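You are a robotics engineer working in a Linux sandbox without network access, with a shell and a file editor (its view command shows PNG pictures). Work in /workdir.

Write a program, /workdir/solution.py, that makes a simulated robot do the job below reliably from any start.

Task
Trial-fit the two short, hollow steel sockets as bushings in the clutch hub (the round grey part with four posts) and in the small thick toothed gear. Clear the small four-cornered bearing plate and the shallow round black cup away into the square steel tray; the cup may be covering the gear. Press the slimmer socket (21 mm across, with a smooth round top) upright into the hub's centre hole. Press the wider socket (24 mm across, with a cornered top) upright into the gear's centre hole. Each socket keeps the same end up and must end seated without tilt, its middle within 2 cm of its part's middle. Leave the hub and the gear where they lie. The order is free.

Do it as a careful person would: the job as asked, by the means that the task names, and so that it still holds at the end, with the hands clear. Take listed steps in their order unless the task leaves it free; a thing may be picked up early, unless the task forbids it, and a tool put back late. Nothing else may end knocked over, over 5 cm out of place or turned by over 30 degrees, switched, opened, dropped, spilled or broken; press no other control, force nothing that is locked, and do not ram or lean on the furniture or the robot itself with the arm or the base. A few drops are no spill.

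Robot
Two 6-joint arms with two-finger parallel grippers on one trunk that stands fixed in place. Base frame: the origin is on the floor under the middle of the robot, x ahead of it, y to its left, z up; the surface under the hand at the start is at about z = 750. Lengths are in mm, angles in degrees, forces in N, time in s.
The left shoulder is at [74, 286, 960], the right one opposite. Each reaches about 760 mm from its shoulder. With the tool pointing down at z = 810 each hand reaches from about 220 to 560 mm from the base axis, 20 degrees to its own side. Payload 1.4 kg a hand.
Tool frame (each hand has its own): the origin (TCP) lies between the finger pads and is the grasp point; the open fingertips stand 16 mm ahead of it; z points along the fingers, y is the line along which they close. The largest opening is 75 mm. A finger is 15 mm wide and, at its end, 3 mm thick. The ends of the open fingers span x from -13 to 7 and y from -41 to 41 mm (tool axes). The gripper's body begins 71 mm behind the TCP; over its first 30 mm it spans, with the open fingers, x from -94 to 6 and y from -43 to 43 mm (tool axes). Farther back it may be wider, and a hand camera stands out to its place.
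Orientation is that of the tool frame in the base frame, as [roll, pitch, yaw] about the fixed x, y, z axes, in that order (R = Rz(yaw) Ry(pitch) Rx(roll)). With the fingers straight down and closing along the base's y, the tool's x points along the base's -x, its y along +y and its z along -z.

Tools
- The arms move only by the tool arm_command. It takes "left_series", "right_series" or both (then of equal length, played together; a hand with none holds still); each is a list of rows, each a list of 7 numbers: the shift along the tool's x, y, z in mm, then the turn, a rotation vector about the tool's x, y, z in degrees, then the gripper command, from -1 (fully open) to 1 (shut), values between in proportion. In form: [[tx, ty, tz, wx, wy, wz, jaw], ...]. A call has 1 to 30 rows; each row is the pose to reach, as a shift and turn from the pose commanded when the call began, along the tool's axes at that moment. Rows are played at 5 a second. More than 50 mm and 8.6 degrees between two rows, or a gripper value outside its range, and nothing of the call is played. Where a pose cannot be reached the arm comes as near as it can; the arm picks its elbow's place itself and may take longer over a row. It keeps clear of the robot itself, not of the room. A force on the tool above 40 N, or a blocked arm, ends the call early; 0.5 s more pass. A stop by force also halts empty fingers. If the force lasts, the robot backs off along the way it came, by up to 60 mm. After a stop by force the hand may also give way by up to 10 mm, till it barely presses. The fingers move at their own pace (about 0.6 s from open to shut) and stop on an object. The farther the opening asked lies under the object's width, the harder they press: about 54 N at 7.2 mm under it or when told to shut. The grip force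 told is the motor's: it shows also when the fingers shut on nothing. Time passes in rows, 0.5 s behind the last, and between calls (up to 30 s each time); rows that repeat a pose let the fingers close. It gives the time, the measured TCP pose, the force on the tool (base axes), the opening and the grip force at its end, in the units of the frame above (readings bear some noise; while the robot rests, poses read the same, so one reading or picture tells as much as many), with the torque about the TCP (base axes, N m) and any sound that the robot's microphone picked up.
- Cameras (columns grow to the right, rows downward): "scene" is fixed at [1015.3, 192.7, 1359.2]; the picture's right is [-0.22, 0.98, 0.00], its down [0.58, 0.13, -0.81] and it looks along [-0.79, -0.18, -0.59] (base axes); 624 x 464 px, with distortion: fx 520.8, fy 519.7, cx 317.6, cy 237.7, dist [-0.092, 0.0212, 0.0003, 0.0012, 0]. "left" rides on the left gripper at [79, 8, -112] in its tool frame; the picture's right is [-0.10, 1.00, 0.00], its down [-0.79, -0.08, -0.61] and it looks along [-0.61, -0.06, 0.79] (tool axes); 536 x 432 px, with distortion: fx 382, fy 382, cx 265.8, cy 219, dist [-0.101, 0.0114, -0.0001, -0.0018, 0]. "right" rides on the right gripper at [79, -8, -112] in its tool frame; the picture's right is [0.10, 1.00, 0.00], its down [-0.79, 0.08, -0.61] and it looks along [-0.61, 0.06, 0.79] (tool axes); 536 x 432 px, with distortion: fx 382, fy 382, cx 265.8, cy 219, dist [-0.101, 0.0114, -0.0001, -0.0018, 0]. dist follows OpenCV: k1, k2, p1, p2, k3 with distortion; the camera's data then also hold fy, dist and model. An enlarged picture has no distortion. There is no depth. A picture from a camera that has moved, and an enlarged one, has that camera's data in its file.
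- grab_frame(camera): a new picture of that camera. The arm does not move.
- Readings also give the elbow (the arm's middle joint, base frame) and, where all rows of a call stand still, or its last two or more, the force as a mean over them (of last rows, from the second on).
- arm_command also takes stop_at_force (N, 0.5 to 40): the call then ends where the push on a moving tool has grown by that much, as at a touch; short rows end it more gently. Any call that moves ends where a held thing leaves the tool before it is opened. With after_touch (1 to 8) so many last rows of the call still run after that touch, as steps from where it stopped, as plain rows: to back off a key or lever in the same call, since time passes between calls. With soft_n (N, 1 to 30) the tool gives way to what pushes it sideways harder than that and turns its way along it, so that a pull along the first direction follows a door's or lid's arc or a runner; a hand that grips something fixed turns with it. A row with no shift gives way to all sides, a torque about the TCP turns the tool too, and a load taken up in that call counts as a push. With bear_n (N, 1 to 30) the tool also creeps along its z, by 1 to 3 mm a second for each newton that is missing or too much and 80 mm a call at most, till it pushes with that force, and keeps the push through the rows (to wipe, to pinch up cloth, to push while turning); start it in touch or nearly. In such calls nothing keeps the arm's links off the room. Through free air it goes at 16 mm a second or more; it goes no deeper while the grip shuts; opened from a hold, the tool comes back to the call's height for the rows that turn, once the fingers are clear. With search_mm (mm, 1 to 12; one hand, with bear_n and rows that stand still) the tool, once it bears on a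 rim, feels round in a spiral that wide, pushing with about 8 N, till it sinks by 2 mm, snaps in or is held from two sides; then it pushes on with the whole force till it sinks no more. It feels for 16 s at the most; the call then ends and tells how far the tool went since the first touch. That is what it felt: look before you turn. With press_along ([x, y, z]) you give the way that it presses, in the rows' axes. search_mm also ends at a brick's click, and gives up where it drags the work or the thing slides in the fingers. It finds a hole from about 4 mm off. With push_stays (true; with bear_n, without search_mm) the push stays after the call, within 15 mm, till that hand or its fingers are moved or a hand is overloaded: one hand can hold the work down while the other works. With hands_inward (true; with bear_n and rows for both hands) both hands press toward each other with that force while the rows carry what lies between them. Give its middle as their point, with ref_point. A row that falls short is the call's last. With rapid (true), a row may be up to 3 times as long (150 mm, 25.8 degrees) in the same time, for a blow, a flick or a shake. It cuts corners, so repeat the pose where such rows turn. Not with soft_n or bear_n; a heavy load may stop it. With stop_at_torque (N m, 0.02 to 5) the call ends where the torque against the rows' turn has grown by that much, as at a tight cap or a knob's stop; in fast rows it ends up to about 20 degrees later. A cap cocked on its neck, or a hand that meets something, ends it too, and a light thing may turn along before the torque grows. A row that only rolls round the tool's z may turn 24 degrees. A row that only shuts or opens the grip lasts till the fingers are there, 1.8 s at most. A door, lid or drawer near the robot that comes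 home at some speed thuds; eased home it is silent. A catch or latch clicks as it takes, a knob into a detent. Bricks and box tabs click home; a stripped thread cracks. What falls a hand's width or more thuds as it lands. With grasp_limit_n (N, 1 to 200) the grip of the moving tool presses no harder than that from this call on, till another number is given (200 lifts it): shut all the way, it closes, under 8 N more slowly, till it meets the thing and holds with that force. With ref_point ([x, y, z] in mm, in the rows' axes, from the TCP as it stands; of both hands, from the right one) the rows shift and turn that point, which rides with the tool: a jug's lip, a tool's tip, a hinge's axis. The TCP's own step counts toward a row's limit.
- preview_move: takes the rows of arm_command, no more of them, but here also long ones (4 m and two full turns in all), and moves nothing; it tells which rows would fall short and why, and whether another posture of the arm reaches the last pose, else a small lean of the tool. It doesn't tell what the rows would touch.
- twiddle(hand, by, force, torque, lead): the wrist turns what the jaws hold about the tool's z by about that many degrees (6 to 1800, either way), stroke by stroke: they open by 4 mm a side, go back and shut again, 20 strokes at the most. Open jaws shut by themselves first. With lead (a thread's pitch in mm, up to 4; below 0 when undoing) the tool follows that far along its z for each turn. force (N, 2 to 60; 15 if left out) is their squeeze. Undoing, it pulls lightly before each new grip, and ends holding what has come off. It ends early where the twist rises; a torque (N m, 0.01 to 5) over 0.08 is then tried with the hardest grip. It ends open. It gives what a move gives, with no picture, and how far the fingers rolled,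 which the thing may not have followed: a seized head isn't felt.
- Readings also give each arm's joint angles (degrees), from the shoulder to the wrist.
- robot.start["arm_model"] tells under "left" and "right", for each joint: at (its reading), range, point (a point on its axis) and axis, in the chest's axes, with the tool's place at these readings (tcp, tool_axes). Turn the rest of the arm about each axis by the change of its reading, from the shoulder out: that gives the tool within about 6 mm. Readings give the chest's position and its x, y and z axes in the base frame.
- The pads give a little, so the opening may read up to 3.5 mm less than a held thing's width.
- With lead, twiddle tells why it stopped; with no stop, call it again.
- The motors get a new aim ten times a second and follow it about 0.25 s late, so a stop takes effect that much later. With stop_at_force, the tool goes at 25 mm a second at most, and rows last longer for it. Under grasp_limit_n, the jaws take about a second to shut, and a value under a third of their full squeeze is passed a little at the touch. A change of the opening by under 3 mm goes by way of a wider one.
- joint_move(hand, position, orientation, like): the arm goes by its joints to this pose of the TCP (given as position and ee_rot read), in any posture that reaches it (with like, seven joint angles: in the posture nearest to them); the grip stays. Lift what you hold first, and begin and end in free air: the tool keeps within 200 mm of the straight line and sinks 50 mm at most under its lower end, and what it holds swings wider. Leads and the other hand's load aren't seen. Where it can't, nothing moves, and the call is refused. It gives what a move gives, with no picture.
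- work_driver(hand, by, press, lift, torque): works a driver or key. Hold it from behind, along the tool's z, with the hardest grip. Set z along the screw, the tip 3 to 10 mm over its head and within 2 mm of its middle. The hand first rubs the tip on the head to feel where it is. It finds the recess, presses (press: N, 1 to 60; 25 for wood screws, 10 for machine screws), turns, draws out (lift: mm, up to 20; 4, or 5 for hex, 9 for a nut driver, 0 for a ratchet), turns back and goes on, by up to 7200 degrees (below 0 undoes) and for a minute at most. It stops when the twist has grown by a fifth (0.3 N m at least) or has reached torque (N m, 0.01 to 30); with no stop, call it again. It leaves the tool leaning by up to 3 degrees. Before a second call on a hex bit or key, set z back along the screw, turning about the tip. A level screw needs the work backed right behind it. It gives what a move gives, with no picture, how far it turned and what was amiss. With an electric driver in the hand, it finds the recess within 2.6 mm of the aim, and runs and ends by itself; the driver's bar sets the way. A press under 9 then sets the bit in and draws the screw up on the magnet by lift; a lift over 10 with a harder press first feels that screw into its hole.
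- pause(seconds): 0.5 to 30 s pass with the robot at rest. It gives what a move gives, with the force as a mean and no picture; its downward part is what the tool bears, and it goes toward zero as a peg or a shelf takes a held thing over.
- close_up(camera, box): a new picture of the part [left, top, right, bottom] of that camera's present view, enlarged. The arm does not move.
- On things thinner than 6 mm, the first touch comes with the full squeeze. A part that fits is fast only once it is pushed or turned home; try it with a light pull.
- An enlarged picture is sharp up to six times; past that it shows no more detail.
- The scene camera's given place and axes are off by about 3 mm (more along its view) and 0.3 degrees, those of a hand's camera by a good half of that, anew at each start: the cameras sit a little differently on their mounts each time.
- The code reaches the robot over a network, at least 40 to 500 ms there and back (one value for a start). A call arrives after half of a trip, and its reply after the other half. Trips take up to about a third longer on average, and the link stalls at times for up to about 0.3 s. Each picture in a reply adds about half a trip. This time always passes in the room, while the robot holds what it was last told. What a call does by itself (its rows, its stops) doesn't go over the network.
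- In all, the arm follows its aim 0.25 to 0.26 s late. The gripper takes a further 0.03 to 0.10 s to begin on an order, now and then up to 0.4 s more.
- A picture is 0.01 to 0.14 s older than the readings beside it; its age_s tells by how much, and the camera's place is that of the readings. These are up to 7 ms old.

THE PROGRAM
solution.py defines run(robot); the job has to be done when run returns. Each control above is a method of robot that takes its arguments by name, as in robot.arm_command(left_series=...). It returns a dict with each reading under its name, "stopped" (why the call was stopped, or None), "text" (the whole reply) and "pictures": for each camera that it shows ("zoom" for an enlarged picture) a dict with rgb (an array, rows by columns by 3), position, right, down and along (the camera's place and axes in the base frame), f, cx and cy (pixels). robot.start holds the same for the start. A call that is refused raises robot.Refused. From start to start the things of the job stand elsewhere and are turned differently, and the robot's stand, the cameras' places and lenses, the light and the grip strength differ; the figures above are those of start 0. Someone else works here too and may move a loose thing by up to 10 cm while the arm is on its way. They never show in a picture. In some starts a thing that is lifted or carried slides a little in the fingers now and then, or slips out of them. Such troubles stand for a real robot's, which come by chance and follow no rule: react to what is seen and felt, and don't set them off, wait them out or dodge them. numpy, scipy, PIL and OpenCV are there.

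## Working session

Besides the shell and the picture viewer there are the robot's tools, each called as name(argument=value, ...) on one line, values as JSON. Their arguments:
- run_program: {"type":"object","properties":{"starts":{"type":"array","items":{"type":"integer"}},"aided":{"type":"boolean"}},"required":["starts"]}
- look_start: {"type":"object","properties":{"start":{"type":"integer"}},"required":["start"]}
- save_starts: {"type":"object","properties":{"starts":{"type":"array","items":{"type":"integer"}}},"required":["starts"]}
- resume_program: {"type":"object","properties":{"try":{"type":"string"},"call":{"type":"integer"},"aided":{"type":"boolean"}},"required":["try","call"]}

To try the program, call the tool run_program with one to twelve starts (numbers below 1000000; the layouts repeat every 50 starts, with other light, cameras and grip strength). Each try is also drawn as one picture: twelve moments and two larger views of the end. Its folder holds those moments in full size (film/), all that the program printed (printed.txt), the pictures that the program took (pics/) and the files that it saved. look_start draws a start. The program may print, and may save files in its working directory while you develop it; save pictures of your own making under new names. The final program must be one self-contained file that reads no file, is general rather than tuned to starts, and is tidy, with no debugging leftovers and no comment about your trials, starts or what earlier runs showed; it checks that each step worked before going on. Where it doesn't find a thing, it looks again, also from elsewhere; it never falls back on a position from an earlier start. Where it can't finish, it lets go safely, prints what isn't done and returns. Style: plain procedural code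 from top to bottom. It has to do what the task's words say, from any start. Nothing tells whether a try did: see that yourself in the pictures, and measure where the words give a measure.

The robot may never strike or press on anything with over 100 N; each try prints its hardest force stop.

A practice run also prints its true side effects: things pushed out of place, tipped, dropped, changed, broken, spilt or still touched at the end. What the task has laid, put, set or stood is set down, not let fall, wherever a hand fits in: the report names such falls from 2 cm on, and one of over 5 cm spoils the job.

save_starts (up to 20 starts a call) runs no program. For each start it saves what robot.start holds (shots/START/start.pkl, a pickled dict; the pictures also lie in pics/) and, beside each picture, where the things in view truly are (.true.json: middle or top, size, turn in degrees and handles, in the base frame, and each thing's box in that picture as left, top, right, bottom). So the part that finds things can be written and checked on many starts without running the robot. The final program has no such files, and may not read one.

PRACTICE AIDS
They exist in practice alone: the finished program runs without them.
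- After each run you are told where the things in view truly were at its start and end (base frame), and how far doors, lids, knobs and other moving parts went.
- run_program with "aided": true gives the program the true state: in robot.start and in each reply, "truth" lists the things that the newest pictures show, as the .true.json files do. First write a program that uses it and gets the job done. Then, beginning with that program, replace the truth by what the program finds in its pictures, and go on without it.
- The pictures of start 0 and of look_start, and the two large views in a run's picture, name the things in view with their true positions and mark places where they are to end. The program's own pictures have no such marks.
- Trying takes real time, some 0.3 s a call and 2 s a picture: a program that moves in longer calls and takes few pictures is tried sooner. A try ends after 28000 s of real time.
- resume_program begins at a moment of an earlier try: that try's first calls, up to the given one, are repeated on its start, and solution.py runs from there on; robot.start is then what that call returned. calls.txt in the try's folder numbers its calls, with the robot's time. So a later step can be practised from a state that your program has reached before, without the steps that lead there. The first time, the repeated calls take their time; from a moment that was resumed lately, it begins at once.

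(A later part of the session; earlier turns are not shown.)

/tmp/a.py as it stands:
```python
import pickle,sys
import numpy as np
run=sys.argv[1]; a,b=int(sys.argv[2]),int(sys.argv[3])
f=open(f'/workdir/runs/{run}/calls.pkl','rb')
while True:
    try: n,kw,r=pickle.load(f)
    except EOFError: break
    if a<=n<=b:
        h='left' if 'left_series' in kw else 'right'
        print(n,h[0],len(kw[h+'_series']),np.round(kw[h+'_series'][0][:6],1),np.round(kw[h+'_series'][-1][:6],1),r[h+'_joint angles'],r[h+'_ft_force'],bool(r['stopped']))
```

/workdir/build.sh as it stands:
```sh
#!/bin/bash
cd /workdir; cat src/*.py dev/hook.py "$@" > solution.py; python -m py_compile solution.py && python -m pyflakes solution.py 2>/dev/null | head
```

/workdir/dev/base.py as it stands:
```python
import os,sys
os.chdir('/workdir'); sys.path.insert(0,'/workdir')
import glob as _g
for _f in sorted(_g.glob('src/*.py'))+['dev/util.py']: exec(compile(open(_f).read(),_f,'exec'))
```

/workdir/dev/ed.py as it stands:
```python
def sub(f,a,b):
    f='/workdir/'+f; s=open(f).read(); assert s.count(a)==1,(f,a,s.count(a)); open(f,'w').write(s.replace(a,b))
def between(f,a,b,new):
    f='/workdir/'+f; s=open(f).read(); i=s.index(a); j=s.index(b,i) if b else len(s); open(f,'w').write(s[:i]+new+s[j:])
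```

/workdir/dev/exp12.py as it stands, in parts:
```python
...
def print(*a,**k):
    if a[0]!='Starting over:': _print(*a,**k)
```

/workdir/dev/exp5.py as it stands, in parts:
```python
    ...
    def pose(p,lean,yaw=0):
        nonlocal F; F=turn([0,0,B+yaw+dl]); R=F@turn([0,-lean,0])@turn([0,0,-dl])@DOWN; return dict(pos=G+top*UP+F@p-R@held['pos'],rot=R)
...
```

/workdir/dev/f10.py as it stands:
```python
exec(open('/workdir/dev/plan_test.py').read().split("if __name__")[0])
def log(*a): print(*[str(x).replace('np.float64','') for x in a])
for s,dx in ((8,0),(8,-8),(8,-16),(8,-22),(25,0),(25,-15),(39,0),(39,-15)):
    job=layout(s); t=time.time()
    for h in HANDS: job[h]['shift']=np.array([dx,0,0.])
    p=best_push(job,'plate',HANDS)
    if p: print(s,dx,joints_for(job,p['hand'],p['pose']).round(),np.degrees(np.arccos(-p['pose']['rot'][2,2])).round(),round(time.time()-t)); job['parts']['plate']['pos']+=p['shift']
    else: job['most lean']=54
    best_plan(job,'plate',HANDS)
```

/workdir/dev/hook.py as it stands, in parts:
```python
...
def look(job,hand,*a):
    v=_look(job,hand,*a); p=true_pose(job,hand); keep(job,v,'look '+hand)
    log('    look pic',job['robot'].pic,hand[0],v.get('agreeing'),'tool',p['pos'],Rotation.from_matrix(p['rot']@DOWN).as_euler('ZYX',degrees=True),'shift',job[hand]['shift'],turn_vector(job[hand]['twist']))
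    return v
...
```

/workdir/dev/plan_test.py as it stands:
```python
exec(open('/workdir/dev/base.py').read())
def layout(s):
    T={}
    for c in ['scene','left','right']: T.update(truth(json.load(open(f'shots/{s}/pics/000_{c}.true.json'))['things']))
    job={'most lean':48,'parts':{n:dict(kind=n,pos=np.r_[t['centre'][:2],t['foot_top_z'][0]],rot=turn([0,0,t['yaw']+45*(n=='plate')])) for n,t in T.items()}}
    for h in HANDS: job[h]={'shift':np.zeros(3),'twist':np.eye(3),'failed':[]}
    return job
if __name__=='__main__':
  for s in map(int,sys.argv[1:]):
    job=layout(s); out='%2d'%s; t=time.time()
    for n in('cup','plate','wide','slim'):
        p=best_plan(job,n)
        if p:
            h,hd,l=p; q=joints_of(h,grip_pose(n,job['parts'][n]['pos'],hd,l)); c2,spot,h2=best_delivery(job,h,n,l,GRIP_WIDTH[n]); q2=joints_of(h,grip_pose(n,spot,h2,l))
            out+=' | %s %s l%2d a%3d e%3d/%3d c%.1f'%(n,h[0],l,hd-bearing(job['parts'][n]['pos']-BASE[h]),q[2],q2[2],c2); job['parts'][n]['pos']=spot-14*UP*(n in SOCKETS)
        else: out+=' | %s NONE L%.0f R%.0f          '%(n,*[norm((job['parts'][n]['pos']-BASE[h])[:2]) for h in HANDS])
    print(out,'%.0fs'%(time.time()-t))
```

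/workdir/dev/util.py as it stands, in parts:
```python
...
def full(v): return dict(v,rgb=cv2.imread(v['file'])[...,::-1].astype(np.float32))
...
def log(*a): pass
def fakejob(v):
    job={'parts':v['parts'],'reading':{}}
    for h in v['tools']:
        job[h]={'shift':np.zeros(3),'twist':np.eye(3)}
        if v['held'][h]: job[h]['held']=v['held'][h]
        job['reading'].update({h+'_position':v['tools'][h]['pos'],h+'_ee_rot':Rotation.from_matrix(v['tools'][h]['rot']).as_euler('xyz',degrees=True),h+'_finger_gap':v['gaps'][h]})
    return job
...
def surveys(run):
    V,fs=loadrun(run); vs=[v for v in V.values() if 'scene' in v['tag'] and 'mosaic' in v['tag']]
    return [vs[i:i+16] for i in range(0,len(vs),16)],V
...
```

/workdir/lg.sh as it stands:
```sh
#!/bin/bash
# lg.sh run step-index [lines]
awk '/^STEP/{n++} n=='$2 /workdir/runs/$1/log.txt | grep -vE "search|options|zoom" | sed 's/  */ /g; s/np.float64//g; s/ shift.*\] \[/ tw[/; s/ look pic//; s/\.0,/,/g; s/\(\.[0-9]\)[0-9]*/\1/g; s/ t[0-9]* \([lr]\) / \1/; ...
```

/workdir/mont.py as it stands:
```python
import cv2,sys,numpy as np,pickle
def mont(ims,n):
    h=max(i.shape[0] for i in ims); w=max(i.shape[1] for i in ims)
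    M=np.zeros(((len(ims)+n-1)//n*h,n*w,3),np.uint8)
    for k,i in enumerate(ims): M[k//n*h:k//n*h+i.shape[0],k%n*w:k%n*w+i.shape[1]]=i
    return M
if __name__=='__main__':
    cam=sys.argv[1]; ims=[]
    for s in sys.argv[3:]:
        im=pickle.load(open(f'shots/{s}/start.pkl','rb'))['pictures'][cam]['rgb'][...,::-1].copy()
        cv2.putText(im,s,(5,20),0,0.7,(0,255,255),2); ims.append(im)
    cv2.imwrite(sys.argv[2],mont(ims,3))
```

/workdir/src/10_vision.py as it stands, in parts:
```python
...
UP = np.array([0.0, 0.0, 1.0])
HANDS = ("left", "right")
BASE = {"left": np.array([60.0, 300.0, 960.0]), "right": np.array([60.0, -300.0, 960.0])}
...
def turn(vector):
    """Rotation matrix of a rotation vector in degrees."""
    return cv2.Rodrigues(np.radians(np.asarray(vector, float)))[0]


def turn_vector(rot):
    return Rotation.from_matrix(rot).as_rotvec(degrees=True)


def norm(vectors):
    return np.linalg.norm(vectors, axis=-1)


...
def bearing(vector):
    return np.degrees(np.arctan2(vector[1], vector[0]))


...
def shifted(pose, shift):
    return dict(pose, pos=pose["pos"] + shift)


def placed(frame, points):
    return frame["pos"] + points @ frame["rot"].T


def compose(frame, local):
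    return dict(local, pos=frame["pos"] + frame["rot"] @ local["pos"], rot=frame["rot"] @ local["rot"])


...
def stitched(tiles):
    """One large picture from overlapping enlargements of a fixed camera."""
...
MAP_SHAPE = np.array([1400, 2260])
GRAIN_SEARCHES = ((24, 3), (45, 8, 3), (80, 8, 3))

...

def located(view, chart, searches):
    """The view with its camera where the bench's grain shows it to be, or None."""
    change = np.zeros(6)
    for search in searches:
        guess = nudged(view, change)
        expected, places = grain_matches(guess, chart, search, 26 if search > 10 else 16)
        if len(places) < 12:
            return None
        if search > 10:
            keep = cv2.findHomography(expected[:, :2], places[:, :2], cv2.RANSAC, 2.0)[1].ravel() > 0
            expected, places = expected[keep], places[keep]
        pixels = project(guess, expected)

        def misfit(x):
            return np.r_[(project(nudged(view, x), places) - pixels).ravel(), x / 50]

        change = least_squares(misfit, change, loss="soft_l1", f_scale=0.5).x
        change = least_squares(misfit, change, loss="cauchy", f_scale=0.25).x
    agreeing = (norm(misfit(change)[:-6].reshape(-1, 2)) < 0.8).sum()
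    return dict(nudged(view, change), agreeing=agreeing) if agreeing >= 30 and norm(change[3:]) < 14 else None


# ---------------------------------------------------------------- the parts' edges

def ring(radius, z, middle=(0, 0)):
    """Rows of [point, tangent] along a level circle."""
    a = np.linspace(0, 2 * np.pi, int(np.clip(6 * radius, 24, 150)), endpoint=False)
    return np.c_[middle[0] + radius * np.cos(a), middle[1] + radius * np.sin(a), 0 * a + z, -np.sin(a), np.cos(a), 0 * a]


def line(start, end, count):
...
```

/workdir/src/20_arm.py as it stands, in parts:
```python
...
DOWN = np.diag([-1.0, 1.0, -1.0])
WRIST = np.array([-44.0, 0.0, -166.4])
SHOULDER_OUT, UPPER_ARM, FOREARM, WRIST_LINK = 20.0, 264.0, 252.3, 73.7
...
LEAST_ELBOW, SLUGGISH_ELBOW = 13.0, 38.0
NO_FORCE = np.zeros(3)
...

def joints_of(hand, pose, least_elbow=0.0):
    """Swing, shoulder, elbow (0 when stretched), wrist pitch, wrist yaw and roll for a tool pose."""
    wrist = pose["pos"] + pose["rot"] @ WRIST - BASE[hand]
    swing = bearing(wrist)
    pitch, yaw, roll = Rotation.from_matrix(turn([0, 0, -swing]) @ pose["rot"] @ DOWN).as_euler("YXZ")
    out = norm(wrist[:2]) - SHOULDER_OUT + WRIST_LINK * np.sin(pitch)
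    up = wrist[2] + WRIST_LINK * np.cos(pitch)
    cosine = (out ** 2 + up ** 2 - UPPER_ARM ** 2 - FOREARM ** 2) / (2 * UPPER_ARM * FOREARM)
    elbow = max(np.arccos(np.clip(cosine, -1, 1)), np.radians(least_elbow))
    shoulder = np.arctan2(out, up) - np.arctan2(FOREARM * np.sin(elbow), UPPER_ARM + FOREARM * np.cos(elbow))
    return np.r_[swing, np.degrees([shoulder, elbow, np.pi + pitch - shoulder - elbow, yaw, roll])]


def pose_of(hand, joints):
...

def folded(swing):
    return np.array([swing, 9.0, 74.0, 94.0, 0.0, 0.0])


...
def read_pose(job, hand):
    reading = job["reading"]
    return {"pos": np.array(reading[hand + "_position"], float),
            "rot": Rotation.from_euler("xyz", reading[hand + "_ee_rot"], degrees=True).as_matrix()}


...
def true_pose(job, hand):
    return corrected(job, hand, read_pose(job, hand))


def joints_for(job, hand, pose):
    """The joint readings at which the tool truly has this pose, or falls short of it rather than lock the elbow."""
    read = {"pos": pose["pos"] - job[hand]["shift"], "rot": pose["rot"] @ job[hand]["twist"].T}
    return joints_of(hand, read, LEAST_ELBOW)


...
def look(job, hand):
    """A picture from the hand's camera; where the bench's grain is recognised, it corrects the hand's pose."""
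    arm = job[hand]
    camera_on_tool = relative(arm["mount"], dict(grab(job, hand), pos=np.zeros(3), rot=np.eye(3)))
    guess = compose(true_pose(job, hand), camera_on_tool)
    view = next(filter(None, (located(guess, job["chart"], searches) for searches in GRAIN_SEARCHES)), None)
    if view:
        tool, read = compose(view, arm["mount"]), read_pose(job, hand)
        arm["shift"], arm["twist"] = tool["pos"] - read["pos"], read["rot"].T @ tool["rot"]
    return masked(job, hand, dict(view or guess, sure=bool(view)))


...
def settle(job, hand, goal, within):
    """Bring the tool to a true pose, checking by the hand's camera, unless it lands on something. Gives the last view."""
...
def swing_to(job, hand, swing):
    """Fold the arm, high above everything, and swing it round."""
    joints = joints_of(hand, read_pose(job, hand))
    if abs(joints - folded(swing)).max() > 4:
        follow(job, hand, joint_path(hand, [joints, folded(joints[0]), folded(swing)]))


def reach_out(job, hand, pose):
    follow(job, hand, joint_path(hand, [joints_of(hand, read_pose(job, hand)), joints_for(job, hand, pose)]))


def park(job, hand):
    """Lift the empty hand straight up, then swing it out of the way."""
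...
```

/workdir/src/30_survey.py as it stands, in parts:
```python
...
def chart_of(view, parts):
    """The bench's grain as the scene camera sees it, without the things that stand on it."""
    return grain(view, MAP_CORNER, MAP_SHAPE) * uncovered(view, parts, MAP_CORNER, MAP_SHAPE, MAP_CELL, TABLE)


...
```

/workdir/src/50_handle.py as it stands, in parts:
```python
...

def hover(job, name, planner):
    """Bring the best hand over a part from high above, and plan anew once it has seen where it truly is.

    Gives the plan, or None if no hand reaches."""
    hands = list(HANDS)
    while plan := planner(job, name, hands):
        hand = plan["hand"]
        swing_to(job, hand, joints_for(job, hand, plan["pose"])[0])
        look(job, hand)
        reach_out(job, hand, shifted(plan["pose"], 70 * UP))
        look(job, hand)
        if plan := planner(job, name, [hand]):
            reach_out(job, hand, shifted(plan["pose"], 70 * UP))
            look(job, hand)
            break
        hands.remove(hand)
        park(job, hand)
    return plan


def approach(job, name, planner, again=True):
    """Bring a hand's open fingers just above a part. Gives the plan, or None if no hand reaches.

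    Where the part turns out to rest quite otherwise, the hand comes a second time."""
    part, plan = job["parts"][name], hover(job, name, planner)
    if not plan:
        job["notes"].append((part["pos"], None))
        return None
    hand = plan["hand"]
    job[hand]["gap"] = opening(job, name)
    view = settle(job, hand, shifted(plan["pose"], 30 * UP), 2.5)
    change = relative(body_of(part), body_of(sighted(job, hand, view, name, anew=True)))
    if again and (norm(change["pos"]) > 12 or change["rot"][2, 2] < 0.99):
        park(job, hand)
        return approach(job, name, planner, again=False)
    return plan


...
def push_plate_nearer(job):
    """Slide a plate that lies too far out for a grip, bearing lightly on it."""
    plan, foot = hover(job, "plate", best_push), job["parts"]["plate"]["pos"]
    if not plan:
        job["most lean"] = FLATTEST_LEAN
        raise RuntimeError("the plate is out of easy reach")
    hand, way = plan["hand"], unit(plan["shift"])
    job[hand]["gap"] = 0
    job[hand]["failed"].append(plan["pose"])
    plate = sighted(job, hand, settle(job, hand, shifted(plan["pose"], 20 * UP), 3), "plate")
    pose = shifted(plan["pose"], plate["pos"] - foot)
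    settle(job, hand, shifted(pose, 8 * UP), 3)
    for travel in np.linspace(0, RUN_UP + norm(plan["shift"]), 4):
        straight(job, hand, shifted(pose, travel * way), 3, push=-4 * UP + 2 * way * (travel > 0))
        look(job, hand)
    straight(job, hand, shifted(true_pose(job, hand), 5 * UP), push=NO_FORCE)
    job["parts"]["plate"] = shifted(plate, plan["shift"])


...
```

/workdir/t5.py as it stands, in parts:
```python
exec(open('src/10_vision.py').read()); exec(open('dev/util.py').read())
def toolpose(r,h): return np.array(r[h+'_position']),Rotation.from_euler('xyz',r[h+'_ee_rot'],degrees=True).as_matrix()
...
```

View /workdir/v/a.png

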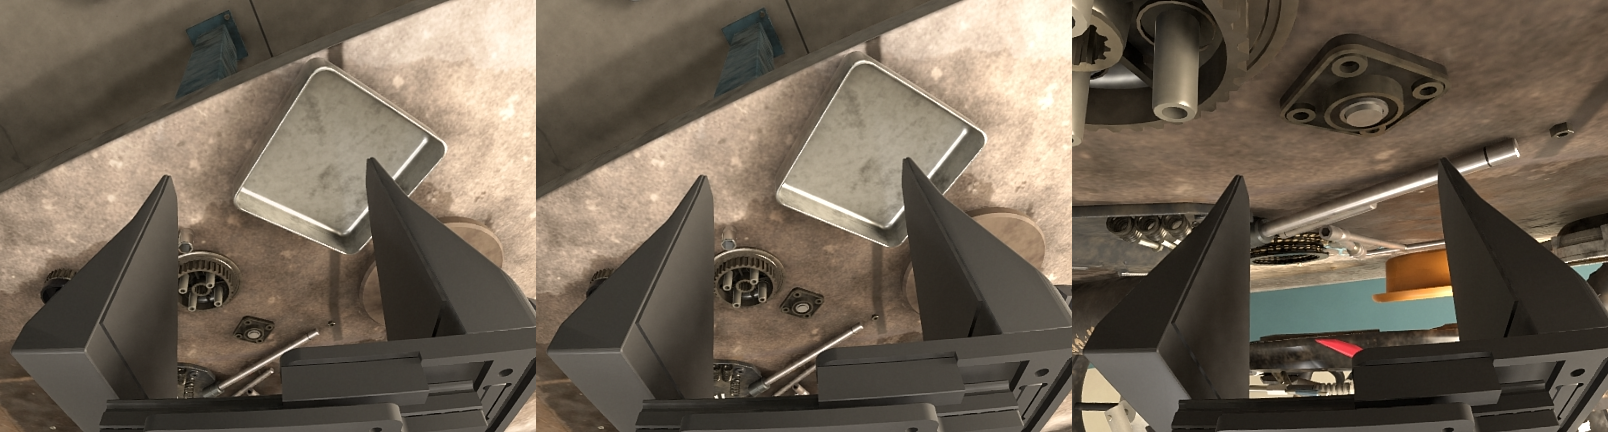

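```bash
cd /workdir && cat > dev/g1.py <<'E'
exec(open('/workdir/dev/base.py').read())
out=[]
for run in sys.argv[1:]:
    run=os.path.basename(run)
    if 'None tool' not in open(f'runs/{run}/log.txt').read(): continue
    S,V=surveys(run); ks=sorted(V); charts={}
    for k in ks:
        v=V[k]
        if v['tag'].startswith('look') and not v['sure']:
            s=[s for s in S if s[-1]['pic']<k][-1]; key=s[-1]['pic']
            if key not in charts:
                nxt=[V[j] for j in ks if j>key and V[j]['tag'].startswith('look')][0]
                charts[key]=chart_of(stitched([full(x) for x in s]),nxt['parts'])
            h=v['tag'].split()[1]; tool=v['tools'][h]; res=''
            prev=[V[j] for j in ks if j<k and V[j]['tag']==v['tag']]; 
            for dz in (-12,12,-24,24,-36):
                r=located(shifted(full(v),dz*UP),charts[key],(45,8,3))
                if r: res='dz%d n%d %s %s'%(dz,r['agreeing'],(r['pos']-v['pos']).round(),turn_vector(v['rot'].T@r['rot']).round()); break
            print(run.replace('_start','/'),k,h[0],tool['pos'].astype(int),'camz',int(v['pos'][2]-750),'H' if v['held'][h] else '-','prev',(int(prev[-1]['tools'][h]['pos'][2]),int(prev[-1]['sure'])) if prev else '',res,flush=True)
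E
(python dev/g1.py runs/030* runs/035* > /tmp/g1a.txt &) ; python dev/g1.py runs/037* runs/038* > /tmp/g1b.txt; sleep 20; cat /tmp/g1a.txt /tmp/g1b.txt | sed 's/  */ /g; s/\. / /g; s/\.\]/]/g'
```

```text
030/0 37 r [337 148 821] camz 141 H prev (818, 1) 
030/0 39 r [335 148 783] camz 104 H prev (821, 0) 
030/0 75 r [415 158 782] camz 78 H prev (824, 1) 
030/22 39 l [415 253 783] camz 129 H prev (824, 1) 
030/29 41 l [461 260 785] camz 86 H prev (825, 1) 
030/29 67 r [650 -27 773] camz 47 - prev (802, 1) 
030/29 69 r [650 -27 771] camz 45 - prev (773, 0) 
030/29 76 r [392 207 782] camz 56 H prev (820, 1) 
030/32 40 l [437 207 784] camz 105 H prev (821, 1) 
030/32 76 r [371 162 784] camz 78 H prev (826, 1) 
030/32 249 r [275 103 807] camz 115 - prev (808, 1) 
030/32 251 r [276 104 778] camz 85 - prev (807, 0) 
030/32 253 r [277 106 778] camz 85 - prev (778, 0) 
030/32 254 r [277 106 829] camz 135 H prev (778, 0) 
030/33 40 l [367 262 784] camz 127 H prev (824, 1) 
030/33 74 l [435 220 782] camz 95 H prev (821, 1) 
030/34 41 l [456 214 785] camz 87 H prev (824, 1) 
030/34 107 r [397 240 818] camz 86 H prev (823, 1) 
030/34 109 r [398 241 781] camz 51 H prev (818, 0) 
030/36 38 r [401 149 785] camz 98 H prev (817, 1) 
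030/36 108 l [480 135 787] camz 93 H prev (823, 1) 
030/37 41 l [420 245 784] camz 93 H prev (823, 1) 
030/37 74 r [355 205 821] camz 122 H prev (826, 1) 
030/37 76 r [353 205 781] camz 84 H prev (821, 0) 
030/38 39 l [484 174 817] camz 115 H prev (821, 1) 
030/38 41 l [486 174 779] camz 77 H prev (817, 0) 
030/38 77 r [423 205 787] camz 63 H prev (821, 1) 
035/18 101 l [346 272 782] camz 144 H prev (821, 1) 
035/2 124 l [319 325 786] camz 133 H prev (824, 1) 
035/21 93 r [649 -36 771] camz 46 - prev (769, 1) 
035/28 99 l [446 278 784] camz 98 H prev (821, 1) 
035/3 124 l [411 270 785] camz 128 H prev (822, 1) 
035/3 247 l [679 48 827] camz 97 - prev (1013, 1) dz12 n49 [ 9 -2 19] [-2 -1 0]
037/108 84 l [708 35 790] camz 118 - prev (817, 1) 
037/25 28 l [715 8 789] camz 104 - prev (838, 1) 
037/25 30 l [713 11 769] camz 84 - prev (789, 0) 
037/25 31 l [711 10 765] camz 82 - prev (769, 0) 
037/25 69 l [457 254 782] camz 59 H prev (820, 1) 
037/39 55 r [719 5 763] camz 74 - prev (769, 1) 
037/39 97 l [482 223 781] camz 48 H prev (819, 1) 
037/53 29 l [707 42 831] camz 140 - prev (1007, 1) 
037/53 76 l [462 294 781] camz 62 H prev (823, 1) 
037/75 32 l [717 6 764] camz 79 - prev (771, 1) 
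037/75 72 l [462 250 783] camz 65 H prev (823, 1) 
037/8 27 r [707 -2 846] camz 151 - prev (1002, 1) dz12 n48 [-12 -16 12] [4 2 2]
037/8 83 l [485 243 787] camz 51 H prev (826, 1) 
037/8 84 l [483 244 785] camz 51 H prev (787, 0) 
037/89 54 r [711 2 762] camz 71 - prev (768, 1) 
037/89 92 l [472 222 779] camz 44 H prev (819, 1) 
038/108 41 r [664 1 763] camz 99 - prev (762, 1) dz-12 n30 [ 1 -4 -1] [-0 -0 0]
038/108 129 l [653 106 832] camz 115 - prev (1034, 1) dz-24 n153 [ -1 -17 -34] [1 2 2]
038/108 130 l [656 106 841] camz 134 - prev (832, 0) dz-36 n162 [ -9 -15 -39] [3 2 2]
038/108 131 l [661 106 810] camz 101 - prev (841, 0) dz-24 n85 [ -4 -18 -32] [1 2 2]
038/108 132 l [660 104 809] camz 99 - prev (810, 0) dz-24 n85 [ -4 -16 -31] [1 2 2]
038/108 133 l [655 104 807] camz 100 - prev (809, 0) dz-24 n93 [ -2 -16 -30] [0 2 2]
038/108 134 l [657 107 805] camz 98 - prev (807, 0) dz-24 n92 [ -4 -18 -29] [0 2 2]
038/108 135 l [655 105 804] camz 98 - prev (805, 0) dz-12 n93 [ -3 -16 -28] [0 2 2]
038/125 31 l [715 7 773] camz 87 - prev (789, 1) 
038/125 32 l [716 8 763] camz 78 - prev (773, 0) 
038/125 77 l [462 256 781] camz 61 H prev (821, 1) 
038/139 61 l [704 -2 826] camz 137 - prev (1019, 1) 
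038/139 69 l [700 2 767] camz 89 - prev (775, 1) 
038/139 74 l [703 -2 759] camz 80 - prev (805, 1) 
038/139 117 l [472 223 783] camz 49 H prev (820, 1) 
038/158 78 l [494 244 780] camz 47 H prev (819, 1) 
038/58 72 l [492 245 781] camz 46 H prev (821, 1) 
038/89 66 l [666 62 839] camz 107 - prev (1005, 1) 
038/89 107 l [631 77 830] camz 121 - prev (1014, 1) 
038/89 108 l [647 67 854] camz 120 - prev (830, 0) dz-36 n317 [-35 23 -8] [ 4 -1 0]
038/89 122 l [472 224 782] camz 55 H prev (820, 1) 
```

```bash
cd /workdir && cat > /tmp/e.py <<'E'
exec(open('/workdir/dev/ed.py').read())
sub('src/10_vision.py','GRAIN_SEARCHES = ((24, 3), (45, 8, 3), (80, 8, 3))','GRAIN_SEARCHES = ((0, (24, 3)), (0, (45, 8, 3)), (0, (80, 8, 3)), (-18, (60, 8, 3)), (18, (60, 8, 3)))')
sub('src/10_vision.py','''def located(view, chart, searches):
    """The view with its camera where the bench's grain shows it to be, or None."""
''','''def aligned(view, chart, searches):
    """The view with its camera moved so that the grain that it shows meets the chart's, or None."""
''')
sub('src/10_vision.py','''and norm(change[3:]) < 14 else None

''','''and norm(change[3:]) < 14 else None


def located(guess, chart):
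    """The view with its camera where the bench's grain shows it to be, or None. A large correction is checked again."""
    view = next(filter(None, (aligned(shifted(guess, rise * UP), chart, searches) for rise, searches in GRAIN_SEARCHES)), None)
    if view and (norm(view["pos"] - guess["pos"]) > 8 or norm(view["rot"] - guess["rot"]).max() > 0.04):
        view = max(view, aligned(view, chart, (30, 8, 3)) or view, key=lambda found: found["agreeing"])
    return view

''')
sub('src/20_arm.py','''    view = next(filter(None, (located(guess, job["chart"], searches) for searches in GRAIN_SEARCHES)), None)
''','''    view = located(guess, job["chart"])
''')
between('src/50_handle.py','def hover(','def approach(','''def hover(job, name, planner):
    """Bring the best hand over a part from high above, and plan anew once it has seen where it truly is.

    Gives the plan, or None if no hand reaches."""
    hands = list(HANDS)
    while plan := planner(job, name, hands):
        hand = plan["hand"]
        swing_to(job, hand, joints_for(job, hand, plan["pose"])[0])
        look(job, hand)
        reach_out(job, hand, shifted(plan["pose"], 105 * UP))
        sure = look(job, hand)["sure"]
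        if plan := planner(job, name, [hand]):
            reach_out(job, hand, shifted(plan["pose"], 70 * UP))
            if look(job, hand)["sure"] or sure:
                break
            job[hand]["failed"].append(plan["pose"])
            raise RuntimeError(f"the {hand} hand cannot tell where it is")
        hands.remove(hand)
        park(job, hand)
    return plan


''')
sub('src/50_handle.py','''    settle(job, hand, shifted(pose, 8 * UP), 3)
''','''    settle(job, hand, shifted(pose, 10 * UP), 4)
    if norm((true_pose(job, hand)["pos"] - pose["pos"])[:2]) > 5:
        raise RuntimeError("the fingers fall short of the plate")
''')
sub('src/50_handle.py','''shifted(plan["pose"], 20 * UP), 3), "plate")''','''shifted(plan["pose"], 25 * UP), 5), "plate")''')
E
python /tmp/e.py; grep -n "located(" src/*.py; ./lg.sh 038_start139 1 70 | cut -c1-100 | grep -v "^ #" ;  ./lg.sh 038_start89 2 60 | cut -c1-80 | head -40; python /tmp/a.py 038_start89 108 135 | cut -c1-150
```

```text
src/10_vision.py:230:def located(guess, chart):
src/20_arm.py:163:    view = located(guess, job["chart"])
STEP plate
 plan plate inf []
 drag 1.8 {'hand': 'left' 'shift': array([-50. 0. 0.]) 'doubt': 0}
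 26 l 416 tool [ 314.7 191.1 1008.3] [-29.3 -6.9 -3.2] tw[ 2.6 -4.4 7.2]
 27 l 44 tool [704.5 22.2 861.3] [ 74.9 3.9 -52.5] tw[2.3 3. 7.9]
 drag 2.4 {'hand': 'left' 'shift': array([-43.3 25.  0. ]) 'doubt': 1.6}
 28 l 127 tool [702.7 28.7 852.1] [-118.3 -2.8 55.7] tw[-2. -2.4 8.3]
 29 l 67 tool [686. 28.1 789.9] [-113.4 -0.6 52.5] tw[-3.3 -3. 7.6]
 30 l 60 tool [686.3 27.5 792.9] [-114. 1. 50.2] tw[-3. -2.6 8.1]
 sighted plate [697.8 18.5 750. ] [ 0.1 -0.1 0. ] [0. 0.] 0.7 yaw 42.7 0
 32 l 64 tool [686.8 26.4 786.1] [-113.9 -0.4 51.7] tw[-3.3 -3.1 7.7]
 33 l 71 tool [685.3 27.5 778.7] [-113.9 -0.3 50.8] tw[-3.4 -3.1 7.7]
 34 l 74 tool [686. 28.1 779.6] [-113.8 -0.1 50.9] tw[-3.3 -3.2 7.7]
 35 l 65 tool [688.4 28.4 774. ] [-113.7 0.1 50.9] tw[-3.7 -3. 7.6]
 36 l 76 tool [669.3 38.6 766.2] [-113.8 0.1 49.6] tw[-3.6 -3.1 7.6]
 37 l 84 tool [652.8 48.8 762.4] [-113.7 0.1 49.6] tw[-3.7 -3.1 7.6]
 38 l 96 tool [637.5 56.5 762.4] [-113.9 0.1 49.5] tw[-3.7 -3.1 7.7]
 TRUE stool [716 353 833.0] -90.0 0 [750 917.0]
STEP plate
 plan plate 2.8 ['left' (-21.3) 48]
 #110 l21 [322.4 202.6 1006.7] F [2.5 -0.5 0.3] gap 74.9 
 65 l 465 tool [ 317. 195.9 1006. ] [-29.1 -7.5 -2.2] tw[ 2.7 -4.5 7.4]
 #112 l20 [671.9 69.1 840.7] F [-4.9 2.3 0.9] gap 74.9 
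 66 l None tool [666.5 62.4 840. ] [-21.7 -47. 0.7] tw[ 2.7 -4.5 7.4]
 plan plate inf []
 #114 l30 [306.8 428 1005.6] F [4.7 1.1 2.1] gap 74.9 
 #115 l10 [133.7 569.7 1004.3] F [-1.6 -4.1 -2.1] gap 74.9 
 plan plate inf []
 drag 0.4 {'hand': 'left' 'shift': array([-43.3 25.  0. ]) 'doubt': 0}
 #116 l21 [315.6 191 1014.4] F [2.6 -0.2 1.9] gap 74.9 
 67 l 489 tool [ 309.8 183.6 1013.9] [-30.9 -8.5 -1.8] tw[ 2.9 -4.4 7.5]
 #118 l22 [708 66.2 830.2] F [-13.6 5 2.1] gap 74.9 
 68 l 48 tool [702.6 56.3 849.2] [-125.1 3.3 47.6] tw[-1.1 -1.8 9.1]
 drag 0.6 {'hand': 'left' 'shift': array([-48.3 12.9 0. ]) 'doubt': 0}
 #120 l30 [683.1 54.9 802.1] F [-14.9 4.5 3.7] gap 74.9 
 #121 l9 [706.1 60.5 820.5] F [-9.7 2.4 1.6] gap 74.9 
 69 l 318 tool [686.8 59.3 830.8] [ 65.9 3.2 -50.3] tw[3.5 2.7 8.9]
 #123 l22 [707.7 57.8 766.3] F [6.6 -1.1 -0.1] gap 0.0 
 #124 l19 [713.3 53.3 787.0] F [-7.6 3.1 -1.5] gap 0.0 
 #125 l18 [711.1 54.9 773.3] F [-2 1 0.6] gap 0.0 
 70 l 114 tool [685.1 58. 783. ] [ 69.3 0.2 -44.7] tw[3.4 2.6 8.2]
 #127 l19 [710.2 51.8 787.2] F [-0.8 0.8 0.1] gap 0.0 
 #128 l19 [709.8 51.5 772.0] F [-7.7 2.5 -0.3] gap 0.0 
 #129 l19 [710 53.3 780.0] F [2.4 -0.8 -2.2] gap 0.0 
 71 l 127 tool [685.4 56. 789. ] [ 68.8 -0.3 -44.7] tw[3.4 2.5 8.3]
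 #131 l19 [711.1 50.7 779.0] F [2.5 -1.4 -0.2] gap 0.0 
 #132 l18 [709.3 52.5 780.0] F [-6.4 2 -1.1] gap 0.0 
 #133 l19 [708.4 52.2 771.9] F [7.3 -1.4 -0.9] gap 0.0 
 72 l 116 tool [681.7 56. 781. ] [ 68.7 0.1 -43.9] tw[3.4 2.5 8.2]
 #135 l19 [717.8 49.7 803.8] F [-0.4 0 -0.5] gap 0.0 
 #136 l20 [704.2 51.8 765.9] F [-1.5 1.7 0.4] gap 0.0 
 #137 l20 [714.1 50.9 788.9] F [0.5 -1 0.0] gap 0.0 
 73 l 160 tool [686.4 53.8 798.1] [ 68.6 -0.1 -46. ] tw[3.4 2.6 8.3]
 #139 l19 [705.8 53.6 769.3] F [-4.8 1 1.1] gap 0.0 
 #140 l20 [713.6 51.8 785.8] F [3.9 -1.2 -0.9] gap 0.0 
 #141 l19 [708.2 52.9 774.1] F [-7.7 2 1.5] gap 0.0 
 74 l 108 tool [683.9 54.1 783.8] [ 68.3 0.2 -44.8] tw[3.5 2.6 8.3]
 sighted plate [684.9 56.1 750. ] [ 0.6 -0.1 0. ] [0. 0.] 0.8 yaw 42.5 0
110 l 21 [-3.8  0.3 -2.5  0.3 -0.9  1.5] [ 311.4 -272.5  -12.7    3.8   -0.7   97. ] [20.5, 8.9, 0.0, 88.5, 79.8, 89.8, -1.2] [2.5, -0.5, 0.3] False
112 l 20 [-24.5   1.2   5.9  -0.5  -2.4  -0.8] [-3.713e+02  8.200e+00  1.842e+02 -2.000e-01 -4.090e+01 -8.800e+00] [20.9, 73.0, 0.0, 28.4, 36.3, 92.6,
114 l 30 [ -4.   -0.2 -22.9   0.3   1.6   0.8] [ 199.6  252.6 -433.9  -18.4   36.2  -37.3] [-27.8, 7.3, 0.0, 90.4, 78.1, 89.2, -0.3] [4.7, 1.1, 2.1] F
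115 l 10 [-3.9 22.5 -0.3 -1.3  1.9 -4.8] [ 87.1 207.8 -10.   -3.8   1.5 -47.8] [-74.8, 9.6, 0.0, 88.3, 80.1, 90.1, 0.8] [-1.6, -4.1, -2.1] False
116 l 21 [ -0.1  -0.4 -10.4   0.5  -2.1   1.1] [ 321.8 -272.2  -20.1    4.8   -1.7   98.7] [23.2, 7.6, 0.0, 88.0, 80.3, 90.2, -0.2] [2.6, -0.2, 1.9] F
118 l 22 [-23.    3.6  14.2   0.2  -1.2   4. ] [-397.6   40.6  215.5  -30.4  -37.    88.3] [22.2, 68.6, 0.0, 48.8, 16.3, 84.5, -92.2] [-13.6, 5.0, 2.1
120 l 30 [ 2.  -4.8  0.4  0.   0.1 -5.3] [ -18.8  -35.5    6.4   -4.2    1.6 -147.9] [17.0, 71.5, 0.0, 46.0, 16.1, 84.0, 51.6] [-14.9, 4.5, 3.7] False
121 l 9 [-6.8 -5.6 -6.8 -0.  -0.5 -5.2] [-25.9 -13.5   1.5  -0.8  -1.  -44.6] [15.2, 71.4, 0.0, 47.0, 15.4, 83.8, 95.1] [-9.7, 2.4, 1.6] False
123 l 22 [ 2.   4.3  5.8 -0.9 -0.8  0.2] [ 0.9 27.7 34.1 -4.8 -5.1  0.6] [16.7, 85.9, 0.0, 25.0, 29.5, 89.2, 95.4] [6.6, -1.1, -0.1] False
124 l 19 [  2.  -11.4  -8.7   1.4   0.1   0. ] [  5.  -20.4 -13.6   2.7   0.1   0. ] [17.1, 82.0, 0.0, 30.0, 25.4, 89.8, 95.8] [-7.6, 3.1, -1.5] False
125 l 18 [-1.6 11.   8.3 -1.5  0.2  0. ] [-4.1 17.1 10.6 -2.4  0.2  0.2] [17.0, 84.9, 0.0, 26.1, 27.8, 89.8, 95.6] [-2.0, 1.0, 0.6] False
127 l 19 [  4.3 -10.   -7.8   1.1   0.3   0.3] [  7.4 -11.6 -11.    1.    0.6   0.8] [17.1, 82.7, 0.0, 27.8, 28.0, 89.4, 95.2] [-0.8, 0.8, 0.1] False
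128 l 19 [-1.6  9.3  8.2 -0.7 -0.3  0. ] [-2.5 12.  12.7 -0.4 -0.5  0.1] [17.2, 85.0, 0.0, 26.2, 27.5, 89.6, 95.1] [-7.7, 2.5, -0.3] False
129 l 19 [-0.  -9.6 -7.8  0.8  0.  -0. ] [ -2.3 -12.6 -11.5   0.6  -0.2  -0.2] [17.1, 83.8, 0.0, 26.8, 28.1, 89.8, 95.0] [2.4, -0.8, -2.2] False
131 l 19 [ 0.8  8.3  6.4 -0.7  0.4 -0.1] [ 3.1  6.5  6.6 -0.2  0.7 -0.3] [17.2, 84.9, 0.0, 25.1, 28.4, 89.5, 95.1] [2.5, -1.4, -0.2] False
132 l 18 [-0.8 -8.2 -7.2  0.7 -0.1 -0.1] [-2.  -7.3 -7.7  0.4 -0.3 -0.2] [17.2, 82.9, 0.0, 29.0, 26.7, 89.6, 95.3] [-6.4, 2.0, -1.1] False
133 l 19 [-0.5  7.5  7.2 -0.7 -0.   0.1] [ 0.4  7.   7.1 -0.5  0.2  0.3] [17.2, 86.0, 0.0, 23.8, 29.9, 89.6, 95.3] [7.3, -1.4, -0.9] False
135 l 19 [  1.  -10.2  -8.5   1.3   0.1   0.1] [  1.6 -16.2 -11.5   2.2   0.2   0.3] [17.1, 82.7, 0.0, 25.4, 28.0, 89.4, 95.0] [-0.4, 0.0, -0.5] False
```

```bash
cd /workdir && cat > dev/g2.py <<'E'
exec(open('/workdir/dev/base.py').read())
import re
def wrist_form(h,p):
    w=p['pos']+p['rot']@WRIST; sw=bearing(w-BASE[h])
    e=Rotation.from_matrix(turn([0,0,-sw])@p['rot']@DOWN).as_euler('YXZ',degrees=True)
    return np.r_[w,e]
def from_form(h,x):
    sw=bearing(x[:3]-BASE[h]); rot=turn([0,0,sw])@Rotation.from_euler('YXZ',x[3:],degrees=True).as_matrix()@DOWN
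    return {'pos':x[:3]-rot@WRIST,'rot':rot}
def m_old(h,r0,t0,r1): return {'pos':r1['pos']+t0['pos']-r0['pos'],'rot':r1['rot']@r0['rot'].T@t0['rot']}
def m_wr(h,r0,t0,r1): return from_form(h,wrist_form(h,r1)+wrist_form(h,t0)-wrist_form(h,r0))
def m_j(h,r0,t0,r1): return pose_of(h,joints_of(h,r1)+joints_of(h,t0)-joints_of(h,r0))
def m_w2(h,r0,t0,r1):
    d=(joints_of(h,t0)-joints_of(h,r0)); d=np.r_[0,0,0,d[1:4].sum(),d[4:]]
    a=pose_of(h,joints_of(h,r0)+d); b=pose_of(h,joints_of(h,r1)+d)
    return {'pos':b['pos']+t0['pos']-a['pos'],'rot':t0['rot']@a['rot'].T@b['rot']}
def m_w3(h,r0,t0,r1):
    rot=r1['rot']@r0['rot'].T@t0['rot']
    return {'pos':placed(r1,WRIST)+placed(t0,WRIST)-placed(r0,WRIST)-rot@WRIST,'rot':rot}
def m_j2(h,r0,t0,r1):
    q=joints_of(h,r0)
    def f(d):
        p=pose_of(h,q+d); return np.r_[(p['pos']-t0['pos'])/6,turn_vector(p['rot'].T@t0['rot'])/0.5,d/[1,1,1.5,4,4,4]]
    J=np.array([f(e)-f(0*e) for e in np.eye(6)]).T; d=-np.linalg.lstsq(J,f(np.zeros(6)),rcond=None)[0]
    a=pose_of(h,q+d); b=pose_of(h,joints_of(h,r1)+d)
    return {'pos':b['pos']+t0['pos']-a['pos'],'rot':b['rot']@a['rot'].T@t0['rot']}
G={}
for f in sorted(glob.glob('runs/03[0-8]*/log.txt')):
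    last={}
    for l in open(f):
        if 'look pic' not in l or 'None' in l: continue
        h={'l':'left','r':'right'}[l.split()[3]]; a=[np.array(x.split(),float) for x in re.findall(r'\[([^\]]*)\]',l)]
        t={'pos':a[0],'rot':Rotation.from_euler('ZYX',a[1],degrees=True).as_matrix()@DOWN}; r={'pos':a[0]-a[2],'rot':t['rot']@turn(a[3]).T}
        if h in last:
            r0,t0=last[h]; d=norm(t['pos']-t0['pos']); an=norm(turn_vector(t['rot'].T@t0['rot']))
            k='unfold' if t0['pos'][2]>950 and t['pos'][2]<900 else 'fold' if t['pos'][2]>950 else 'flip' if an>100 else 'leg' if d>60 else 'turn' if an>12 else None
            if k:
                if k=='unfold' and t['pos'][0]>640: k='unfold far'
                G.setdefault(k,[]).append([(norm(p['pos']-t['pos']),norm(turn_vector(p['rot'].T@t['rot']))) for p in [m(h,r0,t0,r) for m in(m_old,m_wr,m_j,m_w2,m_w3,m_j2)]])
        last[h]=r,t
np.set_printoptions(precision=1)
for k,g in G.items():
    g=np.array(g); print(k,len(g),'pos med',np.median(g,0)[:,0],'p95',np.percentile(g,95,0)[:,0],'rot',np.percentile(g,95,0)[:,1])
E
python dev/g2.py
```

```text
unfold 309 pos med [3.1 2.5 3.9 2.5 3.4 2.6] p95 [ 9.7  7.  15.1  6.2  9.7  6.6] rot [2.7 1.7 1.5 1.5 2.7 1.1]
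leg 271 pos med [2.  1.8 2.6 1.7 2.1 1.7] p95 [ 5.   4.4 10.4  4.   4.9  4. ] rot [1.2 0.7 0.6 0.6 1.2 0.5]
fold 504 pos med [4.5 2.7 4.3 2.6 2.9 2.5] p95 [15.6  8.2 16.6  7.4 17.2  7. ] rot [4.1 1.9 1.5 1.5 4.1 1.5]
turn 94 pos med [3.2 2.5 2.7 2.1 3.7 2.3] p95 [ 9.7  6.2  9.8  4.5 11.6  4.5] rot [4.  1.5 1.5 1.5 4.  1.1]
unfold far 92 pos med [8.9 5.2 8.2 4.9 8.8 4.6] p95 [22.1 10.4 28.1 10.  26.4 14.5] rot [8.  2.2 2.2 2.2 8.  1.8]
flip 12 pos med [4.8 3.5 3.1 2.6 9.9 2.5] p95 [18.3  9.8 11.2  8.2 20.7  7.1] rot [6.8 3.9 3.9 3.9 6.8 2.5]
```

```bash
cd /workdir && python - <<'E'
s=open('dev/g2.py').read()
s=s.replace("G={}\n","""def cyl(h,p):
    w=p['pos']+p['rot']@WRIST-BASE[h]; sw=bearing(w)
    e=Rotation.from_matrix(turn([0,0,-sw])@p['rot']@DOWN).as_euler('YXZ')
    return np.r_[sw,norm(w[:2])+WRIST_LINK*np.sin(e[0]),w[2]+WRIST_LINK*np.cos(e[0]),np.degrees(e)]
def uncyl(h,x):
    S=turn([0,0,x[0]]); P=S@turn([0,x[3],0]); rot=P@turn([x[4],0,0])@turn([0,0,x[5]])@DOWN
    return {'pos':BASE[h]+S@[x[1],0,x[2]]-P@(WRIST_LINK*UP)-rot@WRIST,'rot':rot}
def m_c(h,r0,t0,r1): return uncyl(h,cyl(h,r1)+cyl(h,t0)-cyl(h,r0))
G={}
""").replace("(m_old,m_wr,m_j,m_w2,m_w3,m_j2)","(m_old,m_wr,m_w2,m_c)")
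open('dev/g2.py','w').write(s)
E
python dev/g2.py; grep -n '"shift"\]\|"twist"\|shift\x27\]\|twist\x27\]\|"shift":\|\x27shift\x27:' src/*.py dev/hook.py dev/util.py dev/plan_test.py | cut -c1-150
```

```text
unfold 309 pos med [3.1 2.5 2.5 3. ] p95 [ 9.7  7.   6.2 11.5] rot [2.7 1.7 1.5 1.5]
leg 271 pos med [2.  1.8 1.7 2.1] p95 [5.  4.4 4.  4.5] rot [1.2 0.7 0.6 0.6]
fold 504 pos med [4.5 2.7 2.6 3.4] p95 [15.6  8.2  7.4 10.2] rot [4.1 1.9 1.5 1.5]
turn 94 pos med [3.2 2.5 2.1 2.1] p95 [9.7 6.2 4.5 6.9] rot [4.  1.5 1.5 1.5]
unfold far 92 pos med [8.9 5.2 4.9 6.1] p95 [22.1 10.4 10.  13.1] rot [8.  2.2 2.2 2.2]
flip 12 pos med [4.8 3.5 2.6 2.5] p95 [18.3  9.8  8.2  6.4] rot [6.8 3.9 3.9 3.9]
src/20_arm.py:94:    return {"pos": pose["pos"] + job[hand]["shift"], "rot": pose["rot"] @ job[hand]["twist"]}
src/20_arm.py:103:    read = {"pos": pose["pos"] - job[hand]["shift"], "rot": pose["rot"] @ job[hand]["twist"].T}
src/20_arm.py:166:        arm["shift"], arm["twist"] = tool["pos"] - read["pos"], read["rot"].T @ tool["rot"]
src/40_plan.py:169:                plans.append((cost + doubt - gain / 30, {"hand": hand, "shift": shift, "pose": poses[0], "doubt": doubt}))
src/50_handle.py:135:    hand, way = plan["hand"], unit(plan["shift"])
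src/50_handle.py:143:    for travel in np.linspace(0, RUN_UP + norm(plan["shift"]), 4):
src/50_handle.py:147:    job["parts"]["plate"] = shifted(plate, plan["shift"])
src/70_run.py:40:        job[hand] = {"shift": np.zeros(3), "twist": np.eye(3), "lead": np.zeros(6), "strain": np.zeros(6),grep: warning: stray \ before x
grep: warning: stray \ before x
grep: warning: stray \ before x
grep: warning: stray \ before x
```

```bash
cd /workdir && cp -r src src_bak5 && cat > /tmp/e.py <<'E'
exec(open('/workdir/dev/ed.py').read())
between('src/20_arm.py','def joints_of(','def folded(','''def wrist_of(hand, pose):
    """Where the forearm ends, from the arm's base, and the hand's pitch, yaw and roll for a tool pose."""
    place = placed(pose, WRIST) - BASE[hand]
    swing = turn([0, 0, bearing(place)])
    angles = Rotation.from_matrix(swing.T @ pose["rot"] @ DOWN).as_euler("YXZ", degrees=True)
    return np.r_[place + WRIST_LINK * swing @ turn([0, angles[0], 0]) @ UP, angles]


def tool_at(hand, wrist):
    link = turn([0, 0, bearing(wrist)]) @ turn([0, wrist[3], 0])
    rot = link @ turn([wrist[4], 0, 0]) @ turn([0, 0, wrist[5]]) @ DOWN
    return {"pos": BASE[hand] + wrist[:3] - WRIST_LINK * link @ UP - rot @ WRIST, "rot": rot}


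def joints_at(wrist, least_elbow=0.0):
    """Swing, shoulder, elbow (0 when stretched), wrist pitch, wrist yaw and roll."""
    out, up = norm(wrist[:2]) - SHOULDER_OUT, wrist[2]
    cosine = (out ** 2 + up ** 2 - UPPER_ARM ** 2 - FOREARM ** 2) / (2 * UPPER_ARM * FOREARM)
    elbow = max(np.arccos(np.clip(cosine, -1, 1)), np.radians(least_elbow))
    shoulder = np.arctan2(out, up) - np.arctan2(FOREARM * np.sin(elbow), UPPER_ARM + FOREARM * np.cos(elbow))
    shoulder, elbow = np.degrees([shoulder, elbow])
    return np.r_[bearing(wrist), shoulder, elbow, 180 + wrist[3] - shoulder - elbow, wrist[4:]]


def joints_of(hand, pose):
    return joints_at(wrist_of(hand, pose))


def pose_of(hand, joints):
    upper_arm, forearm = UPPER_ARM * turn([0, joints[1], 0]) @ UP, FOREARM * turn([0, joints[1:3].sum(), 0]) @ UP
    place = turn([0, 0, joints[0]]) @ (upper_arm + forearm + [SHOULDER_OUT, 0, 0])
    return tool_at(hand, np.r_[place, joints[1:4].sum() - 180, joints[4:]])


''')
sub('src/20_arm.py','''    return {"pos": pose["pos"] + job[hand]["shift"], "rot": pose["rot"] @ job[hand]["twist"]}''','''    return tool_at(hand, wrist_of(hand, pose) + job[hand]["error"])''')
sub('src/20_arm.py','''    read = {"pos": pose["pos"] - job[hand]["shift"], "rot": pose["rot"] @ job[hand]["twist"].T}
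    return joints_of(hand, read, LEAST_ELBOW)''','''    return joints_at(wrist_of(hand, pose) - job[hand]["error"], LEAST_ELBOW)''')
sub('src/20_arm.py','''        tool, read = compose(view, arm["mount"]), read_pose(job, hand)
        arm["shift"], arm["twist"] = tool["pos"] - read["pos"], read["rot"].T @ tool["rot"]
''','''        arm["error"] = wrist_of(hand, compose(view, arm["mount"])) - wrist_of(hand, read_pose(job, hand))
''')
sub('src/70_run.py','''{"shift": np.zeros(3), "twist": np.eye(3), "lead": np.zeros(6), "strain": np.zeros(6),
                     "force": NO_FORCE, "gap"''','''{"error": np.zeros(6), "lead": np.zeros(6), "strain": np.zeros(6), "force": NO_FORCE,
                     "gap"''')
sub('dev/hook.py',"'shift',job[hand]['shift'],turn_vector(job[hand]['twist'])","'shift',job[hand]['error'][:3],job[hand]['error'][3:]")
sub('dev/util.py',"{'shift':np.zeros(3),'twist':np.eye(3)}","{'error':np.zeros(6)}")
sub('dev/plan_test.py',"'shift':np.zeros(3),'twist':np.eye(3)","'error':np.zeros(6)")
sub('dev/f10.py',"job[h]['shift']=np.array([dx,0,0.])","job[h]['error'][0]=dx")
E
python /tmp/e.py; python - <<'E'
exec(open('/workdir/dev/base.py').read())
O={}; exec(open('src_bak5/10_vision.py').read()+open('src_bak5/20_arm.py').read(),O)
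rng=np.random.default_rng(0); m=0
for i in range(300):
    q=rng.uniform([-80,0,16,-60,-70,-110],[80,90,100,60,70,110]); p=pose_of('left',q); p2=O['pose_of']('left',q)
    m=max(m,abs(p['pos']-p2['pos']).max(),abs(p['rot']-p2['rot']).max(),abs(joints_of('left',p)-q).max())
print(m)
E
```

```text
360.0000000000001
```

```bash
cd /workdir && python - <<'E'
exec(open('/workdir/dev/base.py').read())
O={}; exec(open('src_bak5/10_vision.py').read()+open('src_bak5/20_arm.py').read(),O)
rng=np.random.default_rng(0); m=0
for i in range(300):
    q=rng.uniform([-80,0,16,-60,-70,-110],[80,90,100,60,70,110]); p=pose_of('left',q); p2=O['pose_of']('left',q)
    if q[1:4].sum()>60: m=max(m,abs(p['pos']-p2['pos']).max(),abs(p['rot']-p2['rot']).max(),abs(joints_of('left',p)-q).max())
print(m)
E
./build.sh
```

```text
4.547473508864641e-13
```

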